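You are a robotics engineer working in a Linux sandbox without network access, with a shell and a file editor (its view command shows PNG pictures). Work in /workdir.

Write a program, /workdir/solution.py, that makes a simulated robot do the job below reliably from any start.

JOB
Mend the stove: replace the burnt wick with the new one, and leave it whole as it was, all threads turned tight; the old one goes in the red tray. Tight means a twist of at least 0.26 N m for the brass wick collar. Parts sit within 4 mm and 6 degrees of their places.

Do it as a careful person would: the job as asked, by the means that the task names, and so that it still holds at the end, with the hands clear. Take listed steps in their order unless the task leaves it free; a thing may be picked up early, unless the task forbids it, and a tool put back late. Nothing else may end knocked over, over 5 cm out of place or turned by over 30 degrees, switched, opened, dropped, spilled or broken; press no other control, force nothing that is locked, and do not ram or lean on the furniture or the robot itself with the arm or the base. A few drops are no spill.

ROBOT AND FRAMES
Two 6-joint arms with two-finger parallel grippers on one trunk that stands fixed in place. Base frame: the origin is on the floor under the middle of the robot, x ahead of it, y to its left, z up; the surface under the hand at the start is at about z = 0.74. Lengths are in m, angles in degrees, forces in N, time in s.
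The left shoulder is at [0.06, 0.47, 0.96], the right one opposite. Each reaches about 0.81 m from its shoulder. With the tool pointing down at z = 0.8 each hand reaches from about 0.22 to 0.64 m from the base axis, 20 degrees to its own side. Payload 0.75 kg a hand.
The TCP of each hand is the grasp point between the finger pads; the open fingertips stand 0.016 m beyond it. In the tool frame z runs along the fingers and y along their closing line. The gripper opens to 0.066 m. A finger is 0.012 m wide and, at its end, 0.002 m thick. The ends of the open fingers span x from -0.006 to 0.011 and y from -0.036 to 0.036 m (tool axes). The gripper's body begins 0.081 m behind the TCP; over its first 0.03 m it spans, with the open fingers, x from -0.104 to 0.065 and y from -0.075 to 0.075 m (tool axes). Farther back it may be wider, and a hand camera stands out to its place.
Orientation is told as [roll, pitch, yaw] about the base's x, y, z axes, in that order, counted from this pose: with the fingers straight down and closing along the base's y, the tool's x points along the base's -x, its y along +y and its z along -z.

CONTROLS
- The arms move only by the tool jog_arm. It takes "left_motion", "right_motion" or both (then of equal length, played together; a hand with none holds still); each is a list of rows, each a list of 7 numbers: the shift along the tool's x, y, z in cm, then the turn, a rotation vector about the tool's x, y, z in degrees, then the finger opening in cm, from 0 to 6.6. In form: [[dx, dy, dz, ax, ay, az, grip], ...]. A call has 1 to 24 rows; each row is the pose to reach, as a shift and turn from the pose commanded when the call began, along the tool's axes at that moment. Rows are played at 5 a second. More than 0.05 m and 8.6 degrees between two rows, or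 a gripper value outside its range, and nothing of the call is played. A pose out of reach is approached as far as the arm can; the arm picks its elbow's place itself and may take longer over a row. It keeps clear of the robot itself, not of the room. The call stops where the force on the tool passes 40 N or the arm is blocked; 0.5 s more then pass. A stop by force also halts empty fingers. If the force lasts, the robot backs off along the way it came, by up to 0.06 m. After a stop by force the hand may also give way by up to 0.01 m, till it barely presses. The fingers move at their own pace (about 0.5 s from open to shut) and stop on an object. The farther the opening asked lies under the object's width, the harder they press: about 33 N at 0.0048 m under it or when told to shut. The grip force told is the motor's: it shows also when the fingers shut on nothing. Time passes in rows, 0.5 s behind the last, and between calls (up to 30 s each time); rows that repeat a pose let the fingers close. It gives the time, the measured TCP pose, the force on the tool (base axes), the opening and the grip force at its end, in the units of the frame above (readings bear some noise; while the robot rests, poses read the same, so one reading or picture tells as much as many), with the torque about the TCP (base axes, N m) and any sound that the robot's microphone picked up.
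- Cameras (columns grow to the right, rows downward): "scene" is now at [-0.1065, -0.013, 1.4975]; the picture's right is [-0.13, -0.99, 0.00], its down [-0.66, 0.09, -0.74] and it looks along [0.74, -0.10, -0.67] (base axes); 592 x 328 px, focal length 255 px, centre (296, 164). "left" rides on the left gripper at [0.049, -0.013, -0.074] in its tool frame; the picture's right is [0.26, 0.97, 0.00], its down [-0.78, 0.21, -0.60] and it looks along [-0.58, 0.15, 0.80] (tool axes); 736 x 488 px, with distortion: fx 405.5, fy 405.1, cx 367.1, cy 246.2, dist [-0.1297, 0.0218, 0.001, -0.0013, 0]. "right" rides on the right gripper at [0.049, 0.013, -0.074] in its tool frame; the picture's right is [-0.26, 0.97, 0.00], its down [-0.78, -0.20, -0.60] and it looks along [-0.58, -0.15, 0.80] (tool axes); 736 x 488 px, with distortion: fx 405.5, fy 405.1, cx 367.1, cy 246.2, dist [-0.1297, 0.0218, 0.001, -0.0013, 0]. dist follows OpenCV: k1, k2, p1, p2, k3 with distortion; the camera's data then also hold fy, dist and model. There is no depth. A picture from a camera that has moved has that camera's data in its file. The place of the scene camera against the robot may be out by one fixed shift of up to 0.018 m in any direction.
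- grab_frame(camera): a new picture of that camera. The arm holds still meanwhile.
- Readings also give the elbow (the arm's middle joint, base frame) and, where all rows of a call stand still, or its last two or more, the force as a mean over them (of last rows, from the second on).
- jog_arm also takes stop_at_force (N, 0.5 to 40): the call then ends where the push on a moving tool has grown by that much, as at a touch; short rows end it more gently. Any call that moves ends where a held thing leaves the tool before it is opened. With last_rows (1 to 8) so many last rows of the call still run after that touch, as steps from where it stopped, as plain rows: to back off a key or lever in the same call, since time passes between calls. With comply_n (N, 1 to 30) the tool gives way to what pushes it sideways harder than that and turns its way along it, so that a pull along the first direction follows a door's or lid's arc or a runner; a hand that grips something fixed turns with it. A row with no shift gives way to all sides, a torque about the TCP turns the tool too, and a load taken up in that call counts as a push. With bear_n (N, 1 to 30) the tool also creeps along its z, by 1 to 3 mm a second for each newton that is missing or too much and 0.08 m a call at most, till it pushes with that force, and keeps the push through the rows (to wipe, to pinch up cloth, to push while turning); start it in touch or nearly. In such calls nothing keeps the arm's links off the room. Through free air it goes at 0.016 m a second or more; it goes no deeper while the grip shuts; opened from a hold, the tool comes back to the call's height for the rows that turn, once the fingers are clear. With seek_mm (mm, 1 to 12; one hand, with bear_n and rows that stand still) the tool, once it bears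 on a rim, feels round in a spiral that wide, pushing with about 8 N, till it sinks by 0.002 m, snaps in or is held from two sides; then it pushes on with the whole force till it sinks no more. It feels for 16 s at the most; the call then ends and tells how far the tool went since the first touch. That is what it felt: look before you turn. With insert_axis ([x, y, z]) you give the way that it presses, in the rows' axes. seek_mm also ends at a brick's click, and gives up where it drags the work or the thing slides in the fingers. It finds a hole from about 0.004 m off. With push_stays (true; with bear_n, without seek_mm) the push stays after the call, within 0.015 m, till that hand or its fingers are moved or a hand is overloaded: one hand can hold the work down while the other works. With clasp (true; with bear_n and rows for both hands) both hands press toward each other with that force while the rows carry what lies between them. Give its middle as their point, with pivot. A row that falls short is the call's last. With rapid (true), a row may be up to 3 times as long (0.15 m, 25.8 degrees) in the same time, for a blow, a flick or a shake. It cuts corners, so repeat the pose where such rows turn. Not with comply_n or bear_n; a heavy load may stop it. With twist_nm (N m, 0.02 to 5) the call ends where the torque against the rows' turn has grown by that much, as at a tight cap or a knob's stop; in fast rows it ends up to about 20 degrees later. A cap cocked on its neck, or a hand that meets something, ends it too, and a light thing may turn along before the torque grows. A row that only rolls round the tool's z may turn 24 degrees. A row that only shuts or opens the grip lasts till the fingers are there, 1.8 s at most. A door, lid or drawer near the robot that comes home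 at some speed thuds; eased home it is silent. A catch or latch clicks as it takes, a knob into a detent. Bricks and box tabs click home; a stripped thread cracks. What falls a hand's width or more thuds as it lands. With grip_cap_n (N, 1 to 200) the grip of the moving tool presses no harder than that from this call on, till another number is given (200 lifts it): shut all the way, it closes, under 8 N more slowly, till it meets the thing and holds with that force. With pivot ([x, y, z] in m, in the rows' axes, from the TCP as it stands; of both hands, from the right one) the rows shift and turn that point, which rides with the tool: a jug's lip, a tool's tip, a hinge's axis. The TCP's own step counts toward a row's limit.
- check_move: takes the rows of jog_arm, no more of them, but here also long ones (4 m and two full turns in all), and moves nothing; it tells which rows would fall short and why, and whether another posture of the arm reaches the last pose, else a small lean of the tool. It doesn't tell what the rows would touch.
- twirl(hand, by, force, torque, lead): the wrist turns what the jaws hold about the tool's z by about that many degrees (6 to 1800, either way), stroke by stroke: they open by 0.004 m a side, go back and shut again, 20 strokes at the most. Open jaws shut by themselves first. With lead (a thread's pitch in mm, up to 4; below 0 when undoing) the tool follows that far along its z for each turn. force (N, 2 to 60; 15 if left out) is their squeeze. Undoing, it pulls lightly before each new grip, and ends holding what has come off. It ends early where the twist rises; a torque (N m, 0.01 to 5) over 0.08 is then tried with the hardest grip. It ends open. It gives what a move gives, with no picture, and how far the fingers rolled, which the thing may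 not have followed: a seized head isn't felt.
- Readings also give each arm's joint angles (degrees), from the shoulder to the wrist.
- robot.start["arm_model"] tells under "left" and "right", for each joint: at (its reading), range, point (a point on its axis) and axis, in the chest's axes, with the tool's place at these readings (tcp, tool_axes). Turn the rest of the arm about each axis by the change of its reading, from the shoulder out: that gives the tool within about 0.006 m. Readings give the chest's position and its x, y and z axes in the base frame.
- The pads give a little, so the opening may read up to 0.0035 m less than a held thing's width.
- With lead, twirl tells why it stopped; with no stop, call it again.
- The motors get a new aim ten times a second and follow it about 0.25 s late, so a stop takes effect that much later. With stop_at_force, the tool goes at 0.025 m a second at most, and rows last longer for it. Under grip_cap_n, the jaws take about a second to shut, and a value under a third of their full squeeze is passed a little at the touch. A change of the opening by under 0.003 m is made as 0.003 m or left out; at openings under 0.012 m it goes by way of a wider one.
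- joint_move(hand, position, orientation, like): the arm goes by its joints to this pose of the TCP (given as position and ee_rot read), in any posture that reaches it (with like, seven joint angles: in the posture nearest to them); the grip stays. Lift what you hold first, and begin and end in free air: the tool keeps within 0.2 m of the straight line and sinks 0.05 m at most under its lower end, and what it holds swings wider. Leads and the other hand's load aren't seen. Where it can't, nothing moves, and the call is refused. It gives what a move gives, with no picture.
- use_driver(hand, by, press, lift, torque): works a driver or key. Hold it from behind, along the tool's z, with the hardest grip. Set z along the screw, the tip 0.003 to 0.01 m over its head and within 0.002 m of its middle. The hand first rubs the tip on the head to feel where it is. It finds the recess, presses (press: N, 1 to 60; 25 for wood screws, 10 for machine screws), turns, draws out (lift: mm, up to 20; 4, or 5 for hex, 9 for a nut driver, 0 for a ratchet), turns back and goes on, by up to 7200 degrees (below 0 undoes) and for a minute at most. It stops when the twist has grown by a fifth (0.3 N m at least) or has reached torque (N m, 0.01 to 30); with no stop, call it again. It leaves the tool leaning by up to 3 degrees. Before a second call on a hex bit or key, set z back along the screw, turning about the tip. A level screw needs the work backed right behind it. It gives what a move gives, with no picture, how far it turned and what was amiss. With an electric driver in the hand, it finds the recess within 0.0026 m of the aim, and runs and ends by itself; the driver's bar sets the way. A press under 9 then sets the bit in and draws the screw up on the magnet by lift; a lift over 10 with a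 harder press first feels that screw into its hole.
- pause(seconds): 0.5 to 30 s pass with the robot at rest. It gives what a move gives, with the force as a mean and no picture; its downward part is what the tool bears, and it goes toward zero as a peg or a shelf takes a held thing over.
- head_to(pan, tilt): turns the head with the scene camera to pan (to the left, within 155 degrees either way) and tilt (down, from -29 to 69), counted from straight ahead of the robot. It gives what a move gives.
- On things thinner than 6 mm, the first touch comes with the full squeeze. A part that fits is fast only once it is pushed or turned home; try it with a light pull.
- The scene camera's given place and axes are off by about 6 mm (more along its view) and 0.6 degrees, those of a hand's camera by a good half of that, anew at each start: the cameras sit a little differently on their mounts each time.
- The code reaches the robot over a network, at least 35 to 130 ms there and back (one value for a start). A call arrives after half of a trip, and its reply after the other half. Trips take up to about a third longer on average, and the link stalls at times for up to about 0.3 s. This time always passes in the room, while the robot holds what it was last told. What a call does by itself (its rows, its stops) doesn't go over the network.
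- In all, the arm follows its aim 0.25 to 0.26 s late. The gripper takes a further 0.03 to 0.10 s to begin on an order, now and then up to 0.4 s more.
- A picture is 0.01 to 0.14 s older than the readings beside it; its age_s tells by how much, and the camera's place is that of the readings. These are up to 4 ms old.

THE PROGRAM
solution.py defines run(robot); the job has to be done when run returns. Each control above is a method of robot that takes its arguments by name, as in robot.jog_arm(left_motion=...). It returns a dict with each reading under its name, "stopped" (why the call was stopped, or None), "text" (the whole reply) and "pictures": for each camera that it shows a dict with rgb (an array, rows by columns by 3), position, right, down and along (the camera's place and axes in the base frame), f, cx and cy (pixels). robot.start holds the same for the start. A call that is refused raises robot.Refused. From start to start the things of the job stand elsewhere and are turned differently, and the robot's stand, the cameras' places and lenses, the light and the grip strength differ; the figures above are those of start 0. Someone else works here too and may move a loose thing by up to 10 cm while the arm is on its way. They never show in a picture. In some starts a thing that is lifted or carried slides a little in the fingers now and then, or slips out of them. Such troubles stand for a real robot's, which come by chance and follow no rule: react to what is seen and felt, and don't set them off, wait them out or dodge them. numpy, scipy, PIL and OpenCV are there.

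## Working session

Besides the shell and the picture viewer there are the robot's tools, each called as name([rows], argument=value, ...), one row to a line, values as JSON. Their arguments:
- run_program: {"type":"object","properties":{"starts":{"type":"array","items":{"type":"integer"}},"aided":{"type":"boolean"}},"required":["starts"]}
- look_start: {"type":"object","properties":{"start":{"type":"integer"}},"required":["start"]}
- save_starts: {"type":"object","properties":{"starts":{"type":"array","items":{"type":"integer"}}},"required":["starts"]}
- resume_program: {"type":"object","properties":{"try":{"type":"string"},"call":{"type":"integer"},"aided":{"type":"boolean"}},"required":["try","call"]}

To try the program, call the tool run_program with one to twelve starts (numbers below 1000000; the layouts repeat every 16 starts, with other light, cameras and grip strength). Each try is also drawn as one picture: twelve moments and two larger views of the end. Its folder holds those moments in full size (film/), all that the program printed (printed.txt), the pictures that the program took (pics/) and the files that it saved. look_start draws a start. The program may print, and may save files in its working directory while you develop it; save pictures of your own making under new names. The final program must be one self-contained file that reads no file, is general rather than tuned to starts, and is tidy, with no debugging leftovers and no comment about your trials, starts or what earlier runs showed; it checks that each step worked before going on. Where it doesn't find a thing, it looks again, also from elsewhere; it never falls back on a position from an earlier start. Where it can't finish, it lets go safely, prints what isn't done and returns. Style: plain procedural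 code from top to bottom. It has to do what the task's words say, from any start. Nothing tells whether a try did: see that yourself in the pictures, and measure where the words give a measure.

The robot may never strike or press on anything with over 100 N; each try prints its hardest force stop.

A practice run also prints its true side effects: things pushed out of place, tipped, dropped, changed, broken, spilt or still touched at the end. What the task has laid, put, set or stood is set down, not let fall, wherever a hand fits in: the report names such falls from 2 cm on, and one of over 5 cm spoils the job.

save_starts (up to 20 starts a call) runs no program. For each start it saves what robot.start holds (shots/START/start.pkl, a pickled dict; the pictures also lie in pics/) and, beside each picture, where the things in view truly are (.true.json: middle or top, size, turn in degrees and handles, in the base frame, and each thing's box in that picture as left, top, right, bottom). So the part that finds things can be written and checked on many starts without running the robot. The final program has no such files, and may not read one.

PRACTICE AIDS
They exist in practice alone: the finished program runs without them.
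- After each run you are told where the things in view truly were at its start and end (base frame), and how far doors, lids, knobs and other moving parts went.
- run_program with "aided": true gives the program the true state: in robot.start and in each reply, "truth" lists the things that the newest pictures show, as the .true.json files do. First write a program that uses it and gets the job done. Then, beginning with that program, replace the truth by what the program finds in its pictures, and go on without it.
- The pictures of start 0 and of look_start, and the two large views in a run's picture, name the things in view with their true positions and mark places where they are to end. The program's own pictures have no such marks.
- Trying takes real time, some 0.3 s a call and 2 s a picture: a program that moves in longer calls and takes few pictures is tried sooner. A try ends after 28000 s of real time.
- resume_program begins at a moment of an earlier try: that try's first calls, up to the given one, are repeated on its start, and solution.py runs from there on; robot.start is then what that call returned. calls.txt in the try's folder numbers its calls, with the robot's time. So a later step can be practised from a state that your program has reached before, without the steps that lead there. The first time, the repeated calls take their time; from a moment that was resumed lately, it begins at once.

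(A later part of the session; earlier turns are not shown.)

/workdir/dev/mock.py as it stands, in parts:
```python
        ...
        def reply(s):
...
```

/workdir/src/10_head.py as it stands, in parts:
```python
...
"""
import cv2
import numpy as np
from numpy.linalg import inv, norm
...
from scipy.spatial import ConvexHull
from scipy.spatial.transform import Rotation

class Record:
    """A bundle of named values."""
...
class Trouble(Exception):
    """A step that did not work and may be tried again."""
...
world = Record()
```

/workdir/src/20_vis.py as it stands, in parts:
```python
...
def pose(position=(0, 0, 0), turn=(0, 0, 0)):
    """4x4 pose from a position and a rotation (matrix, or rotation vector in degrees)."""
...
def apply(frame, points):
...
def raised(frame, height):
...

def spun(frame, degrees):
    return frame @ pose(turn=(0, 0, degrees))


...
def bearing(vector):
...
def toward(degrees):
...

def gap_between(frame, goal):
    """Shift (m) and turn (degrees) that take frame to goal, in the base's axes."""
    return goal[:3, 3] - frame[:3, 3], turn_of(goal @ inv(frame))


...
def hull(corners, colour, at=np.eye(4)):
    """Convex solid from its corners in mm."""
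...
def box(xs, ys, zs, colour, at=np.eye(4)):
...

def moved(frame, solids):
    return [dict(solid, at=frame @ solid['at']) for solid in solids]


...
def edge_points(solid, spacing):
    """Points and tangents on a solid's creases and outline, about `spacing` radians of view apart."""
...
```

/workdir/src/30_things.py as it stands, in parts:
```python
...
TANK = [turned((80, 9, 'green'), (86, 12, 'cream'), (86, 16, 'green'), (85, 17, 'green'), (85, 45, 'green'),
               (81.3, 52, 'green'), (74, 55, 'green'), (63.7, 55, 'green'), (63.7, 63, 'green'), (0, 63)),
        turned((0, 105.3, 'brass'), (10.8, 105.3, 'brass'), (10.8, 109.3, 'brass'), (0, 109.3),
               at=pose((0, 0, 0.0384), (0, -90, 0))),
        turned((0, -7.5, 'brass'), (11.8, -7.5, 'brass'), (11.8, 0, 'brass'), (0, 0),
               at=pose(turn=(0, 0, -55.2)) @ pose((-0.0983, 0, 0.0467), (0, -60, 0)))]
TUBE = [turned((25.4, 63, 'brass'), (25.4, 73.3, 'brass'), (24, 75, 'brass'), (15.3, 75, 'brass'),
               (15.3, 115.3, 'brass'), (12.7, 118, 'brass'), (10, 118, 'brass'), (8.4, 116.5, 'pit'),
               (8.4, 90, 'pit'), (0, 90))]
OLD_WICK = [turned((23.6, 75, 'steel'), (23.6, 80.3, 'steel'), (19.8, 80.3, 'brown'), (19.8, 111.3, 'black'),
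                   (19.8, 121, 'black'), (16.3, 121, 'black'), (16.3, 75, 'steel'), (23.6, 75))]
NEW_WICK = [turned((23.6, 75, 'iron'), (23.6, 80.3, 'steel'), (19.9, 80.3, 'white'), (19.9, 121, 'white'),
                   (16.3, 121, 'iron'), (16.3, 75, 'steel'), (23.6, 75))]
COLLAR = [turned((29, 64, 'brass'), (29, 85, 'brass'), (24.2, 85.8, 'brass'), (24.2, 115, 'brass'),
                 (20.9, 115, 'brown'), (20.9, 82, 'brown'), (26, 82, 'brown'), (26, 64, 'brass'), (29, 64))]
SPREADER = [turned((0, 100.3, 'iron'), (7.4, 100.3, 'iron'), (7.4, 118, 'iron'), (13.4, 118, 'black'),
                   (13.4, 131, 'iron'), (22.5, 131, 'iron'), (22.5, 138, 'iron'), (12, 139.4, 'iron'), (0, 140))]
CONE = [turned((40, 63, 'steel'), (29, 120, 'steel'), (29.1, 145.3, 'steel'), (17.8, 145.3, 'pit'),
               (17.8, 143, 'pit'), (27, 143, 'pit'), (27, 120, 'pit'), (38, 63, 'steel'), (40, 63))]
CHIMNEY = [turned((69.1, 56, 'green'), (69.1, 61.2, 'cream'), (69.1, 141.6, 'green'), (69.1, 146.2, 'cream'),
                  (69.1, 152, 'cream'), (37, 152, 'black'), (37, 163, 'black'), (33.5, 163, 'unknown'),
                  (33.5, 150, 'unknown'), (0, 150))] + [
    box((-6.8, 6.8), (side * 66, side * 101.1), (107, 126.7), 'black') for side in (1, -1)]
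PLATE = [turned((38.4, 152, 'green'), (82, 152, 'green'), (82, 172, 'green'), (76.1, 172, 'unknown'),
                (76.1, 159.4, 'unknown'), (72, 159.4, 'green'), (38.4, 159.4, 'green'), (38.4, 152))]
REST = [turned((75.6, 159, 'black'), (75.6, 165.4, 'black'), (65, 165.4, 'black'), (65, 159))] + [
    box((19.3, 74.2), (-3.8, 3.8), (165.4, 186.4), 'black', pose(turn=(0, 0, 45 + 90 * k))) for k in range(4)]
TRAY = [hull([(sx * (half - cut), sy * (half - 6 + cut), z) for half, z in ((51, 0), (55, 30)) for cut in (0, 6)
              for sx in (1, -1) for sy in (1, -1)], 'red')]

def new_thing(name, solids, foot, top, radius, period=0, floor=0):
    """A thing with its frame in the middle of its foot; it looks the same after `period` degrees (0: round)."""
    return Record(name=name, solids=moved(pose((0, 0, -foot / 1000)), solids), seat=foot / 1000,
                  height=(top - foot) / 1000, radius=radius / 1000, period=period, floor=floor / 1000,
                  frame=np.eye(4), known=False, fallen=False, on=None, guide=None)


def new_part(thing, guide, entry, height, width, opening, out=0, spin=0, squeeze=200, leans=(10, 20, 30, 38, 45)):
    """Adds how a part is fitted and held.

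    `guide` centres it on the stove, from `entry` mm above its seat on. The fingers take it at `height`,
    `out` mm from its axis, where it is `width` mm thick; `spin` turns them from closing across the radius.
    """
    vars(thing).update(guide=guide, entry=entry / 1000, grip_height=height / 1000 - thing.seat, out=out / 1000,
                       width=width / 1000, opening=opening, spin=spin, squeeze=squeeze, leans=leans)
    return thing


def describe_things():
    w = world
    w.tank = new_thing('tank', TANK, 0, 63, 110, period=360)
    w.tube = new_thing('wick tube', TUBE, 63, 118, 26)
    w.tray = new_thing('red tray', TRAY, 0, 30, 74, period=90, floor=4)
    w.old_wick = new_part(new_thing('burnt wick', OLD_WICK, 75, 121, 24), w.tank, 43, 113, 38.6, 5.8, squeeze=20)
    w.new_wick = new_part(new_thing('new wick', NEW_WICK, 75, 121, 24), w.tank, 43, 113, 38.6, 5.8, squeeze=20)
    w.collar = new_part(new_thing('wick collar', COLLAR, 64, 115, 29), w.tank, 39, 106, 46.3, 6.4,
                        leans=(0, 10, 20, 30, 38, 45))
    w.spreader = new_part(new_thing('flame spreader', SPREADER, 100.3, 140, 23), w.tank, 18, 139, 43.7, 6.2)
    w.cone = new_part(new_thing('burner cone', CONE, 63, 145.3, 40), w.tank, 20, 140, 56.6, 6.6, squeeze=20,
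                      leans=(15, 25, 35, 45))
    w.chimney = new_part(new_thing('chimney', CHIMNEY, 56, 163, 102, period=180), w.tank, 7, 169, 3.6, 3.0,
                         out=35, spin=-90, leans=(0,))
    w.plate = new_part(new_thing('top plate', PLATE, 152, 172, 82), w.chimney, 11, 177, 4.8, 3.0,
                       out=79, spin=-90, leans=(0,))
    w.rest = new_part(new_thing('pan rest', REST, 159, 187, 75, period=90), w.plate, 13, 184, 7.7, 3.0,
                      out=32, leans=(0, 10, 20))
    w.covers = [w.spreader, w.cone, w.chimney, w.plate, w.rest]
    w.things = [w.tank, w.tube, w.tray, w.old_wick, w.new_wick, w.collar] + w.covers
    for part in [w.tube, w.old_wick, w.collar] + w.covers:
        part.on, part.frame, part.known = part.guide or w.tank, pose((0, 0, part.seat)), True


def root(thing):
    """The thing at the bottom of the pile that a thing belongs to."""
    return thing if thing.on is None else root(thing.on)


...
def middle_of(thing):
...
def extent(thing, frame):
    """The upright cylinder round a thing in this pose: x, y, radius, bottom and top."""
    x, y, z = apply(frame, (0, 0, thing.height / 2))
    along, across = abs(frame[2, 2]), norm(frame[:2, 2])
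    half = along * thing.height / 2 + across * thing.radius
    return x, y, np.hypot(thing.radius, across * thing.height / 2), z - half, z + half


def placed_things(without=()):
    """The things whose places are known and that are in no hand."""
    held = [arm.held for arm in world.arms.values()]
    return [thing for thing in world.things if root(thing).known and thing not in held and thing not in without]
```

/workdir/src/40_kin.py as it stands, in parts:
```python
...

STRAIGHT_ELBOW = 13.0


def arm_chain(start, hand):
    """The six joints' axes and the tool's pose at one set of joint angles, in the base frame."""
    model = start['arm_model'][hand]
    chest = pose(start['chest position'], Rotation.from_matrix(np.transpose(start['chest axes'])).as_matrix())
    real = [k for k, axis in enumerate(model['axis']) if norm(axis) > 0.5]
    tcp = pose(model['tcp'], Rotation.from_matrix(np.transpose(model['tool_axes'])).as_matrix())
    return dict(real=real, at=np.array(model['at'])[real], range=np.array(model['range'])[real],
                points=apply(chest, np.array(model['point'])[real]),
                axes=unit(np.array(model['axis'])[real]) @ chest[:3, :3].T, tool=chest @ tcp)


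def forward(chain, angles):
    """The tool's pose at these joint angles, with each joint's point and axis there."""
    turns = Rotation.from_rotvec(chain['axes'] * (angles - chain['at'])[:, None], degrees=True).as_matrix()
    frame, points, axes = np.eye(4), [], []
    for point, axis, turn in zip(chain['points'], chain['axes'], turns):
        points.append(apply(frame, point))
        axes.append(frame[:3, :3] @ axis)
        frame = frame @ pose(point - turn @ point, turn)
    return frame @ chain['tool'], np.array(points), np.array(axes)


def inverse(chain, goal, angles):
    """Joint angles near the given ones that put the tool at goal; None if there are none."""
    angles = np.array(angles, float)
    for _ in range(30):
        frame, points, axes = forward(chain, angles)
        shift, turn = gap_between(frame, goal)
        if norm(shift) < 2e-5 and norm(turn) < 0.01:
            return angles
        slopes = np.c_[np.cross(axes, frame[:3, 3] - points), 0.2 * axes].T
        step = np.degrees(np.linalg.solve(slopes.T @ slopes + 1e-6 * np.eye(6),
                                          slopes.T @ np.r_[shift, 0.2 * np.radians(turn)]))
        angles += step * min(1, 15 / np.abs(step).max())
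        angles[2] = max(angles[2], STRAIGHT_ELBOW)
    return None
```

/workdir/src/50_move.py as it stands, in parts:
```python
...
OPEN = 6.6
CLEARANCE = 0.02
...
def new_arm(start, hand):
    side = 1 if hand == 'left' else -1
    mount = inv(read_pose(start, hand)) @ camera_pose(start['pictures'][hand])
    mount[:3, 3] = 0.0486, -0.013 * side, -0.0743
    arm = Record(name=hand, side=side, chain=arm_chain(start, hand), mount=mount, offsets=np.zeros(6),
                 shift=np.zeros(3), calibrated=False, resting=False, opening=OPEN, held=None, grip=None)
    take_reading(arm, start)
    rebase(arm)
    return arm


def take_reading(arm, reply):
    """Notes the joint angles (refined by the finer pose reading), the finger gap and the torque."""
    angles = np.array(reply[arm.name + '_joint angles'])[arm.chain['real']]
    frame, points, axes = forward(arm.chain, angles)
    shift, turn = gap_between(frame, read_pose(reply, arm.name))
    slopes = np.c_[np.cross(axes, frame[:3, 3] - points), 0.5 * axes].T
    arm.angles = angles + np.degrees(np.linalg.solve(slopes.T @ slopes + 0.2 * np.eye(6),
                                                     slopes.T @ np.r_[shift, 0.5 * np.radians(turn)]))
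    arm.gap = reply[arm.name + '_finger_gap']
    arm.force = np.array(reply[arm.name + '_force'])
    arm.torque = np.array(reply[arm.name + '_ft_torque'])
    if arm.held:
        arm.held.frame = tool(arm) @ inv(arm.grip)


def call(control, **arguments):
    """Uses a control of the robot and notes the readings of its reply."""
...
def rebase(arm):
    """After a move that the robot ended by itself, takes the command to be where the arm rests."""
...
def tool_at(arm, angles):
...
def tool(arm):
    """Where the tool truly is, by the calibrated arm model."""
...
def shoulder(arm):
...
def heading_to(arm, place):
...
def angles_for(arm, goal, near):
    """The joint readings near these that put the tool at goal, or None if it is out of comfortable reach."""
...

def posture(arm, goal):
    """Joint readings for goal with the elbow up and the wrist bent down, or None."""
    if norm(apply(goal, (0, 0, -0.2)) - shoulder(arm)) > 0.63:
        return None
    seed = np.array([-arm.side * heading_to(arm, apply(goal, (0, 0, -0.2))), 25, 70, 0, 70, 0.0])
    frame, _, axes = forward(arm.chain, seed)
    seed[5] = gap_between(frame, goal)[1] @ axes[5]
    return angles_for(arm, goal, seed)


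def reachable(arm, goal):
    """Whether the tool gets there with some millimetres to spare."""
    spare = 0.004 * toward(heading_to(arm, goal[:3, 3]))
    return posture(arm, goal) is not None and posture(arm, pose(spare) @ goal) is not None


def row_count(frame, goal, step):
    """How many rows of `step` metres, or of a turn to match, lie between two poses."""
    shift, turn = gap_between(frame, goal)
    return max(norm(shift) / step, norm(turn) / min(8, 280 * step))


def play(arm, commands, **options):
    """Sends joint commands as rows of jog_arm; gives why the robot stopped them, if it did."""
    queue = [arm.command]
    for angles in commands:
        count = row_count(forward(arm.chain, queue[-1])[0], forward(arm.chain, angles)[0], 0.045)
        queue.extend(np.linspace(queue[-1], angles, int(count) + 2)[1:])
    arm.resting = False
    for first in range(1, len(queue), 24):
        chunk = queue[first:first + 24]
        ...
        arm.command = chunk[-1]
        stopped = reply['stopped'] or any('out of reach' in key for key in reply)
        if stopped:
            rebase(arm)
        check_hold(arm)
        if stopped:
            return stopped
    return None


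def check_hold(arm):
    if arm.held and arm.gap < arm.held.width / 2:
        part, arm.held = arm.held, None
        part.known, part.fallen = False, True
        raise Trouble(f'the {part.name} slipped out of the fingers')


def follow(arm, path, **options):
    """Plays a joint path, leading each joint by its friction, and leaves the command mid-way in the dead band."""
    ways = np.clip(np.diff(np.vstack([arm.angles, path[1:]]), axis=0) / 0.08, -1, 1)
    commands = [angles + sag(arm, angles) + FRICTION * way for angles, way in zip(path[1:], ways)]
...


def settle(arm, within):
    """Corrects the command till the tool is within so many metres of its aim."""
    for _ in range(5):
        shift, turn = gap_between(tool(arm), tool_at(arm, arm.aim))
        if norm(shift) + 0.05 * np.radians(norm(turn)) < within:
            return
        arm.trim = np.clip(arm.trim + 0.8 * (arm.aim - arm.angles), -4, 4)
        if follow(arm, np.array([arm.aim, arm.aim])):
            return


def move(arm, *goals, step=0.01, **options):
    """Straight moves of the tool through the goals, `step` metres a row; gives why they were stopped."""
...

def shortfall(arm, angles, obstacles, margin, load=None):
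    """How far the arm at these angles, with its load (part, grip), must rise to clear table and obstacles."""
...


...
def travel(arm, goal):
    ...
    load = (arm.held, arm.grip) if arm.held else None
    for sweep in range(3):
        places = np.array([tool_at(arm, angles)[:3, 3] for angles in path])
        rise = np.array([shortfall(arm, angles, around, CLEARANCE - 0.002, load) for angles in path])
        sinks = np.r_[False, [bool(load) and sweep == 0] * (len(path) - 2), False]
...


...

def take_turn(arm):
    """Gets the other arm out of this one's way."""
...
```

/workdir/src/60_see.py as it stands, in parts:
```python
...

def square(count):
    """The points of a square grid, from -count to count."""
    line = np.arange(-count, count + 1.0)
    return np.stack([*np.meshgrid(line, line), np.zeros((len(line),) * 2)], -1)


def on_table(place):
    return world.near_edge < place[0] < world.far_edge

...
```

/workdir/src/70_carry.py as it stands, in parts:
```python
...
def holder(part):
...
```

```bash
cd /workdir; grep -n -B3 -A1 "observe(.,tank.*-> False" runs/019_start*/dbg.txt | sed -e 's/  */ /g' -e 's/\[ /[/g' | cut -c1-190; grep -h -A1 "observe(.,tank.*-> None" runs/019_start*/dbg.txt | grep -v tank | sed -e 's/  */ /g' | cut -c1-50 | sort | uniq -c | sort -rn | head -5
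```

```text
runs/019_start12/dbg.txt-43- pick_up(left,pan rest,.) [call 18 t 47 real 82]
runs/019_start12/dbg.txt-44- travel(left,.) -> calls 1 p=[529.2 173.5 958.9] err=[-0.7 0.5 -0.7] 0.4deg F=[-6. 3.3 -1.7] Tz=0.08 gap=29.9 q6=-15.5
runs/019_start12/dbg.txt-45- look 9 left call 20
runs/019_start12/dbg.txt:46: observe(.,tank,.,.,.) -> False sh 0.32 n 87 moved [0.9 -2.4 -0.9] [-0.1 0.2 0. ] at [550.7 152.8 740.6] tilt 0.0 yaw -89.0 truth d=[13. 2. -27.] tilt 0 yaw -90.0
runs/019_start12/dbg.txt-47- observe(.,pan rest,.,.) -> True sh 0.53 n 68 moved [1.4 -0.1 -0.9] [-0.3 0.1 -0.2] at [552. 152.7 898.8] tilt 0.3 yaw -89.2 truth d=[2. 3. -0.] tilt 0 yaw -90.0
--
runs/019_start4/dbg.txt-561- set_fingers(left,6.4) -> calls 1 p=[545.9 294.3 852. ] err=[0.1 -0. 0.1] 0.1deg F=[-0.7 0.7 0.4] Tz=-0.02 gap=64.3 q6=-159.8
runs/019_start4/dbg.txt-562- roll(left,319.824) -> calls 1 p=[546.4 293.5 851.4] err=[0.7 -0.9 -0.5] 0.5deg F=[-0.8 0.9 -0.7] Tz=-0.02 gap=64.3 q6=159.6
runs/019_start4/dbg.txt-563- look 62 left call 378
runs/019_start4/dbg.txt:564: observe(.,tank,.,.,.) -> False sh 0.33 n 199 moved [-1. -1.1 0.9] [-0.4 -0.1 -1. ] at [547.7 296.6 741.7] tilt 0.6 yaw -90.0 truth d=[15. -2. -26.] tilt 0 yaw -9
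runs/019_start4/dbg.txt-565- observe(.,wick collar,.,.) -> True sh 0.71 n 154 moved [-0.1 -1.2 0.1] [-0.5 0.1 0. ] at [543.3 293.7 807.8] tilt 0.5 yaw -8.2 truth d=[0. -3. 1.] tilt 0 yaw -10
--
runs/019_start4/dbg.txt-575- set_fingers(left,6.4) -> calls 1 p=[545.2 294.8 847.3] err=[0.1 0.1 -0.2] 0.1deg F=[-0.6 -0.6 1.2] Tz=-0.03 gap=64.3 q6=-160.1
runs/019_start4/dbg.txt-576- roll(left,320.1109) -> calls 1 p=[546.2 294.8 847.1] err=[1.1 -0. -0.4] 0.4deg F=[2.9 -0.6 1.2] Tz=0.0 gap=64.3 q6=159.7
runs/019_start4/dbg.txt-577- look 63 left call 392
runs/019_start4/dbg.txt:578: observe(.,tank,.,.,.) -> False sh 0.30 n 171 moved [-2.8 -1.4 1.5] [0. 0. -0.1] at [547.7 296.6 741.7] tilt 0.6 yaw -90.0 truth d=[14. -3. -26.] tilt 0 yaw -94.0
runs/019_start4/dbg.txt-579- observe(.,wick collar,.,.) -> True sh 0.75 n 173 moved [-0.7 -3.1 -0.3] [-1. -0.2 -0. ] at [544.2 294.5 806. ] tilt 0.5 yaw 31.8 truth d=[-0. -3. 1.] tilt 0 yaw 
--
runs/019_start9/dbg.txt-472- set_fingers(left,6.4) -> calls 1 p=[551. 201.2 844.8] err=[-0.3 0.1 -1.4] 0.9deg F=[4.6 -2.1 0.5] Tz=-0.04 gap=64.5 q6=-111.1
runs/019_start9/dbg.txt-473- roll(left,132.0008) -> calls 1 p=[550.1 201.5 846.9] err=[-1.4 0.3 0.6] 1.0deg F=[-6.3 2.7 0.3] Tz=-0.08 gap=64.5 q6=20.8
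runs/019_start9/dbg.txt-474- look 52 left call 321
runs/019_start9/dbg.txt:475: observe(.,tank,.,.,.) -> False sh 0.29 n 169 moved [-0.8 -0.7 -0.4] [-0.2 0.2 0.8] at [551.6 198.4 740.9] tilt 0.8 yaw -91.3 truth d=[14. -1. -27.] tilt 0 yaw -9
runs/019_start9/dbg.txt-476- observe(.,wick collar,.,.) -> True sh 0.80 n 182 moved [-0.7 -2.7 -0. ] [-1.1 0.8 0. ] at [549.9 199.2 803.6] tilt 0.4 yaw -201.3 truth d=[1. 0. 0.] tilt 0 yaw 1
     14 --
      1  lower(left,.,0.02) [call 450 t 926 real 1250]
      1  lower(left,.,0.02) [call 426 t 882 real 1216]
      1  lower(left,.,0.02) [call 385 t 764 real 1082]
      1  lower(left,.,0.02) [call 378 t 768 real 1017]
```

```bash
cd /workdir; python3 - <<'E'
import re
def sub(path, a, b, count=1):
    s=open(path).read()
    assert s.count(a)>=1,(path,a)
    open(path,'w').write(s.replace(a,b) if count==0 else s.replace(a,b,count))
def between(path, a, b, new):
    s=open(path).read()
    i=s.index(a); j=s.index(b,i) if b else len(s)
    open(path,'w').write(s[:i]+new+s[j:])

sub('src/10_head.py','import cv2\n','from itertools import chain, islice, product\n\nimport cv2\n')
sub('src/10_head.py','from scipy.spatial.transform','from scipy.spatial.distance import cdist\nfrom scipy.spatial.transform')

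sub('src/20_vis.py','''def spun(frame, degrees):''','''def backed(frame, distance):
    return frame @ pose((0, 0, -distance))


def spun(frame, degrees):''')
sub('src/20_vis.py','''def moved(frame, solids):''','''def panel(radius, outline, colour):
    """A patch on the -x side of an upright cylinder, from the (degrees, height) of one half's corners."""
    return hull([r * toward(180 + side * angle) + (0, 0, z)
                 for angle, z in outline for side in (1, -1) for r in (radius, radius - 3)], colour)


def moved(frame, solids):''')

p='src/30_things.py'
sub(p,'''    box((-6.8, 6.8), (side * 66, side * 101.1), (107, 126.7), 'black') for side in (1, -1)]
''','''    box((-6.8, 6.8), (side * 66, side * 101.1), (107, 126.7), 'black') for side in (1, -1)] + [
    panel(70.0, [(21, 96), (21, 120), (15, 88), (15, 128), (5, 88), (5, 128)], 'brass'),
    panel(70.5, [(17.3, 98), (17.3, 118), (13, 92), (13, 124), (4.5, 92), (4.5, 124)], 'black')]
''')
between(p,'def new_thing','def root(','''def new_thing(name, solids, foot, top, radius, period=0, floor=0):
    """A thing with its frame in the middle of its foot; it looks the same after `period` degrees (0: round)."""
    solids = moved(pose((0, 0, -foot / 1000)), solids)
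    edges = [edge_points(solid, 0.004)[0] - (0, 0, 2) for solid in moved(pose((0, 0, 2)), solids)]
    return Record(name=name, solids=solids, points=np.vstack([np.zeros((1, 3))] + edges), seat=foot / 1000,
                  height=(top - foot) / 1000, radius=radius / 1000, period=period, floor=floor / 1000,
                  frame=np.eye(4), known=False, fallen=False, on=None, guide=None)


def new_hold(height, width, opening, out=0, wall=False, cant=0, leans=(10, 20, 30, 38, 45, 52)):
    """A way to take a part: at `height` mm and `out` mm from its axis, where it is `width` mm thick.

    The fingers open to `opening` cm. On a `wall` they close along the radius, tipped inward by `cant` degrees.
    The hand may lean about their closing line by one of `leans`.
    """
    return Record(height=height / 1000, width=width / 1000, opening=opening, out=out / 1000, wall=wall, cant=cant,
                  leans=(0, 20, -20, 35, -35, 50, -50) if wall else leans)


def new_part(thing, guide, entry, top, foot, squeeze=200):
    """Adds its holds from the top and from the foot, and the guide that centres it from `entry` mm above its seat."""
    vars(thing).update(guide=guide, entry=entry / 1000, top=top, foot=foot, squeeze=squeeze)
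    return thing


def describe_things():
    w, steep = world, (0, 10, 20, 30, 38, 45, 52)
    w.tank = new_thing('tank', TANK, 0, 63, 110, period=360)
    w.tube = new_thing('wick tube', TUBE, 63, 118, 26)
    w.tray = new_thing('red tray', TRAY, 0, 30, 74, period=90, floor=4)
    w.old_wick, w.new_wick = (
        new_part(new_thing(name, solids, 75, 121, 24), w.tank, 43, new_hold(113, 38.6, 5.8),
                 new_hold(78, 46.3, 6.4, leans=steep), squeeze=20)
        for name, solids in (('burnt wick', OLD_WICK), ('new wick', NEW_WICK)))
    w.collar = new_part(new_thing('wick collar', COLLAR, 64, 115, 29), w.tank, 39,
                        new_hold(106, 46.3, 6.4, leans=steep), new_hold(70, 56, 6.6, leans=steep))
    w.spreader = new_part(new_thing('flame spreader', SPREADER, 100.3, 140, 23), w.tank, 18,
                          new_hold(139, 43.7, 6.2), new_hold(101, 14, 4.0, leans=steep))
    w.cone = new_part(new_thing('burner cone', CONE, 63, 145.3, 40), w.tank, 20,
                      new_hold(140, 56.6, 6.6, leans=(15, 25, 35, 45, 52)),
                      new_hold(62, 2.5, 2.6, out=39, wall=True, cant=11), squeeze=20)
    w.chimney = new_part(new_thing('chimney', CHIMNEY, 56, 163, 102, period=360), w.tank, 7,
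                         new_hold(169, 3.6, 3.0, out=35, wall=True), new_hold(64, 2.5, 3.0, out=68, wall=True))
    w.plate = new_part(new_thing('top plate', PLATE, 152, 172, 82), w.chimney, 11,
                       new_hold(177, 4.8, 3.0, out=79, wall=True), new_hold(152.5, 42, 6.2, out=60.2, wall=True))
    w.rest = new_part(new_thing('pan rest', REST, 159, 187, 75, period=90), w.plate, 13,
                      new_hold(184, 7.7, 3.0, out=32, leans=steep[:4]), new_hold(167, 7.7, 3.0, out=32, leans=steep[:4]))
    w.covers = [w.spreader, w.cone, w.chimney, w.plate, w.rest]
    w.things = [w.tank, w.tube, w.tray, w.old_wick, w.new_wick, w.collar] + w.covers
    for part in [w.tube, w.old_wick, w.collar] + w.covers:
        part.on, part.frame, part.known = part.guide or w.tank, pose((0, 0, part.seat)), True


''')
between(p,'def placed_things','@@END' if 0 else '', '''def holder(thing):
    return next((arm for arm in world.arms.values() if arm.held is thing), None)


def obstacles(without=None):
    """Points on the edges of the things that are in no hand; a lost thing is spread over where it may be."""
    clouds = []
    for thing in world.things:
        if thing is not without and not holder(thing):
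            points = apply(thing.frame, thing.points)
            clouds.append(points if root(thing).known else (points[::7, None, None] + 0.045 * square(2)).reshape(-1, 3))
    return np.vstack(clouds)


def overlap(part, frame, around, margin=0.006):
    """How far a part at frame must rise to be above the table and the points that lie within margin of it."""
    x, y, radius, bottom = extent(part, frame)
    return around[norm(around[:, :2] - (x, y), axis=1) < radius + margin, 2].max(initial=world.table) - bottom


def lose(thing, fallen):
    """Notes that a thing is not where it was thought to be."""
    thing.known, thing.fallen, thing.on = False, fallen, None


''')
sub(p,'''x, y, radius, bottom and top."""''','''x, y, radius and bottom."""''')
sub(p,'''    half = along * thing.height / 2 + across * thing.radius
    return x, y, np.hypot(thing.radius, across * thing.height / 2), z - half, z + half
''','''    return x, y, np.hypot(thing.radius, across * thing.height / 2), z - along * thing.height / 2 - across * thing.radius
''')

# square() moves to the pose helpers
between('src/60_see.py','def square(','def on_table','')
sub('src/20_vis.py','def gap_between(','''def square(count):
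    """The points of a square grid, from -count to count."""
    line = np.arange(-count, count + 1.0)
    return np.stack([*np.meshgrid(line, line), np.zeros((len(line),) * 2)], -1)


def gap_between(''')

sub('src/40_kin.py','def forward(chain, angles)','def forward(links, angles)')
s=open('src/40_kin.py').read()
s=s.replace("chain['","links['").replace('def inverse(chain,','def inverse(links,').replace('forward(chain,','forward(links,').replace('def arm_chain','def arm_links')
open('src/40_kin.py','w').write(s)
for f in ('src/50_move.py','src/60_see.py'):
    s=open(f).read().replace('arm.chain','arm.links').replace('chain=arm_chain','links=arm_links');open(f,'w').write(s)

p='src/50_move.py'
sub(p,"opening=OPEN, held=None, grip=None)","opening=OPEN, held=None)")
sub(p,"    arm.force = np.array(reply[arm.name + '_force'])\n","")
between(p,'def posture(','def row_count','''def posture(arm, goal):
    """Joint readings for goal with the elbow up and the wrist bent forward, or None."""
    wrist = apply(goal, (0, 0, -0.2)) - shoulder(arm)
    if norm(wrist) > ARM_LENGTH + 0.025:
        return None
    bend, drop = np.degrees(np.arccos([min(norm(wrist) / ARM_LENGTH, 0.99), wrist[2] / norm(wrist)]))
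    seed = np.array([-arm.side * bearing(wrist), drop - bend - STRAIGHT_ELBOW, STRAIGHT_ELBOW + 2 * bend, 0, 90, 0])
    frame, _, axes = forward(arm.links, seed)
    seed[3] = turn_about(axes[3], frame[:3, 2], goal[:3, 2])
    seed[4] = np.degrees(np.arccos(np.clip(-arm.side * axes[3] @ goal[:3, 2], -1, 1)))
    frame, _, axes = forward(arm.links, seed)
    seed[5] = turn_about(axes[5], frame[:3, 0], goal[:3, 0])
    return angles_for(arm, goal, seed)


def reachable(arm, goal, spare=0.002):
    """Whether the tool gets there with so many metres to spare."""
    beyond = pose(spare * toward(heading_to(arm, goal[:3, 3]))) @ goal
    return posture(arm, beyond) is not None and posture(arm, goal) is not None


''')
sub('src/20_vis.py','def square(','''def turn_about(axis, start, end):
    """Degrees about axis from a direction at right angles to it toward another."""
    return np.degrees(np.arctan2(np.cross(start, end) @ axis, start @ end))


def square(''')
sub('src/40_kin.py','STRAIGHT_ELBOW = 13.0\n','STRAIGHT_ELBOW = 13.0\nARM_LENGTH = 0.606      # from the shoulder to the wrist\n')
sub(p,'''        if stopped:
            rebase(arm)
        check_hold(arm)
''','''        if stopped:
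            call('pause', seconds=1)
            rebase(arm)
        check_hold(arm)
''')
between(p,'def check_hold','def follow','''def check_hold(arm):
    part = arm.held
    if part and arm.gap < arm.hold.width / 2:
        arm.held = None
        part.frame = raised(part.frame, min(0, overlap(part, part.frame, obstacles(part))))
        lose(part, fallen=True)
        raise Trouble(f'the {part.name} slipped out of the fingers')


''')
between(p,'def settle','def move','''def settle(arm, within):
    """Corrects the command, ever more gently, till the tool is within so many metres of its aim."""
    for gain in (0.8, 0.5, 0.35, 0.25):
        shift, turn = gap_between(tool(arm), tool_at(arm, arm.aim))
        if norm(shift * (1, 1, 0.6)) + 0.02 * np.radians(norm(turn)) < within:
            return
        arm.trim = np.clip(arm.trim + gain * (arm.aim - arm.angles), -4, 4)
        if follow(arm, np.array([arm.aim, arm.aim])):
            return


''')
between(p,'def shortfall','    for sweep in','''def hand_balls(frame, opening):
    """Balls (x, y, z, radius) that take in the fingers, the gripper's body and its camera."""
    half = opening / 200
    balls = np.array([ball for side in (1, -1) for ball in (
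        (0.003, side * half, 0.009, 0.008), (0.003, side * (half + 0.008), -0.02, 0.015),
        (0.003, side * (half + 0.014), -0.055, 0.025), (0, side * 0.05, -0.11, 0.033),
        (0.049, side * 0.013, -0.074, 0.018), (0.044, side * 0.015, -0.09, 0.022),
        (-0.08, side * 0.025, -0.105, 0.026), (0, 0, -0.16, 0.045))])
    return np.c_[apply(frame, balls[:, :3]), balls[:, 3]]


def shortfall(arm, angles, opening, around, margin):
    """How far the arm at these angles must rise to clear the table and the points around it by margin."""
    frame, joints, _ = forward(arm.links, angles + arm.offsets)
    forearm = np.c_[np.linspace(joints[2], joints[4], 5) + arm.shift, [0.04] * 5]
    balls = np.vstack([hand_balls(pose(arm.shift) @ frame, opening), forearm])
    radii = balls[:, 3] + margin
    inside = radii[:, None] ** 2 - cdist(balls[:, :2], around[:, :2], 'sqeuclidean')
    over = np.where(inside > 0, around[:, 2] + np.sqrt(np.abs(inside)), 0).max(1)
    return (np.maximum(over, world.table + radii) - balls[:, 2]).max()


def rise_needed(arm, angles, around):
    """How far the arm at these angles, with what it holds, must rise to pass everything safely."""
    margin = CLEARANCE - 0.002
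    rise = shortfall(arm, angles, max(arm.opening, 100 * arm.gap), around, margin)
    if arm.held:
        rise = max(rise, overlap(arm.held, tool_at(arm, angles) @ inv(arm.grip), around, margin) + margin)
    return rise


def travel(arm, goal):
    """Swings the arm to goal, clear of all known things; a load is kept as low as they allow."""
    end = None if goal is None else posture(arm, goal)
    if end is None:
        raise Trouble(f'the {arm.name} hand cannot reach its next pose')
    path, around, load = np.linspace(arm.aim, end, 30), obstacles(), arm.held
''')
sub(p,"rise = np.array([shortfall(arm, angles, around, CLEARANCE - 0.002, load) for angles in path])","rise = np.array([rise_needed(arm, angles, around) for angles in path])")
between(p,'def take_turn','','''def other_arm(arm):
    return next(other for other in world.arms.values() if other is not arm)


def nearest_arm(thing):
    return min(world.arms.values(), key=lambda arm: norm(middle_of(thing) - shoulder(arm)))


''')
E
sed -n 225,300p src/50_move.py
```

```text
def hand_balls(frame, opening):
    """Balls (x, y, z, radius) that take in the fingers, the gripper's body and its camera."""
    half = opening / 200
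    balls = np.array([ball for side in (1, -1) for ball in (
        (0.003, side * half, 0.009, 0.008), (0.003, side * (half + 0.008), -0.02, 0.015),
        (0.003, side * (half + 0.014), -0.055, 0.025), (0, side * 0.05, -0.11, 0.033),
        (0.049, side * 0.013, -0.074, 0.018), (0.044, side * 0.015, -0.09, 0.022),
        (-0.08, side * 0.025, -0.105, 0.026), (0, 0, -0.16, 0.045))])
    return np.c_[apply(frame, balls[:, :3]), balls[:, 3]]


def shortfall(arm, angles, opening, around, margin):
    """How far the arm at these angles must rise to clear the table and the points around it by margin."""
    frame, joints, _ = forward(arm.links, angles + arm.offsets)
    forearm = np.c_[np.linspace(joints[2], joints[4], 5) + arm.shift, [0.04] * 5]
    balls = np.vstack([hand_balls(pose(arm.shift) @ frame, opening), forearm])
    radii = balls[:, 3] + margin
    inside = radii[:, None] ** 2 - cdist(balls[:, :2], around[:, :2], 'sqeuclidean')
    over = np.where(inside > 0, around[:, 2] + np.sqrt(np.abs(inside)), 0).max(1)
    return (np.maximum(over, world.table + radii) - balls[:, 2]).max()


def rise_needed(arm, angles, around):
    """How far the arm at these angles, with what it holds, must rise to pass everything safely."""
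    margin = CLEARANCE - 0.002
    rise = shortfall(arm, angles, max(arm.opening, 100 * arm.gap), around, margin)
    if arm.held:
        rise = max(rise, overlap(arm.held, tool_at(arm, angles) @ inv(arm.grip), around, margin) + margin)
    return rise


def travel(arm, goal):
    """Swings the arm to goal, clear of all known things; a load is kept as low as they allow."""
    end = None if goal is None else posture(arm, goal)
    if end is None:
        raise Trouble(f'the {arm.name} hand cannot reach its next pose')
    path, around, load = np.linspace(arm.aim, end, 30), obstacles(), arm.held
    for sweep in range(3):
        places = np.array([tool_at(arm, angles)[:3, 3] for angles in path])
        rise = np.array([rise_needed(arm, angles, around) for angles in path])
        sinks = np.r_[False, [bool(load) and sweep == 0] * (len(path) - 2), False]
        needed = places[:, 2] + np.where(sinks, rise + 0.005, np.maximum(rise, 0))
        wanted = (needed - norm(places[:, None, :2] - places[:, :2], axis=2)).max(1)
        wanted = wanted if load else np.maximum(wanted, places[:, 2])
        swing = np.degrees((wanted - places[:, 2]) / norm((places - shoulder(arm))[:, :2], axis=1))
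        path = path + np.outer(swing, [0, -1, 0, 0, 1, 0])
        path[:, 4] = np.clip(path[:, 4], 10, max(118, arm.aim[4]))
    path = np.vstack([arm.aim, path, end])
    frames = [tool_at(arm, angles) for angles in path]
    way = np.cumsum([0] + [row_count(a, b, 0.025 if load else 0.036) + 1e-6 for a, b in zip(frames, frames[1:])])
    pace = np.minimum(1, 0.4 * (1 + np.minimum(np.arange(int(way[-1]) + 3), np.arange(int(way[-1]) + 3)[::-1])))
    marks = np.cumsum(np.r_[0, pace]) / pace.sum() * way[-1]
    if follow(arm, np.transpose([np.interp(marks, way, joint) for joint in path.T])):
        raise Trouble(f'the {arm.name} arm was stopped on its way')


def go_to_rest(arm):
    """Brings an empty hand to its own side, high up and out of the head camera's view of the table."""
    if not arm.resting:
        arm.opening = OPEN
        travel(arm, hand_pose(shoulder(arm) + (0.30, 0.03 * arm.side, 0.09), 0, 12))
        arm.resting = True


def other_arm(arm):
    return next(other for other in world.arms.values() if other is not arm)


def nearest_arm(thing):
    return min(world.arms.values(), key=lambda arm: norm(middle_of(thing) - shoulder(arm)))
```

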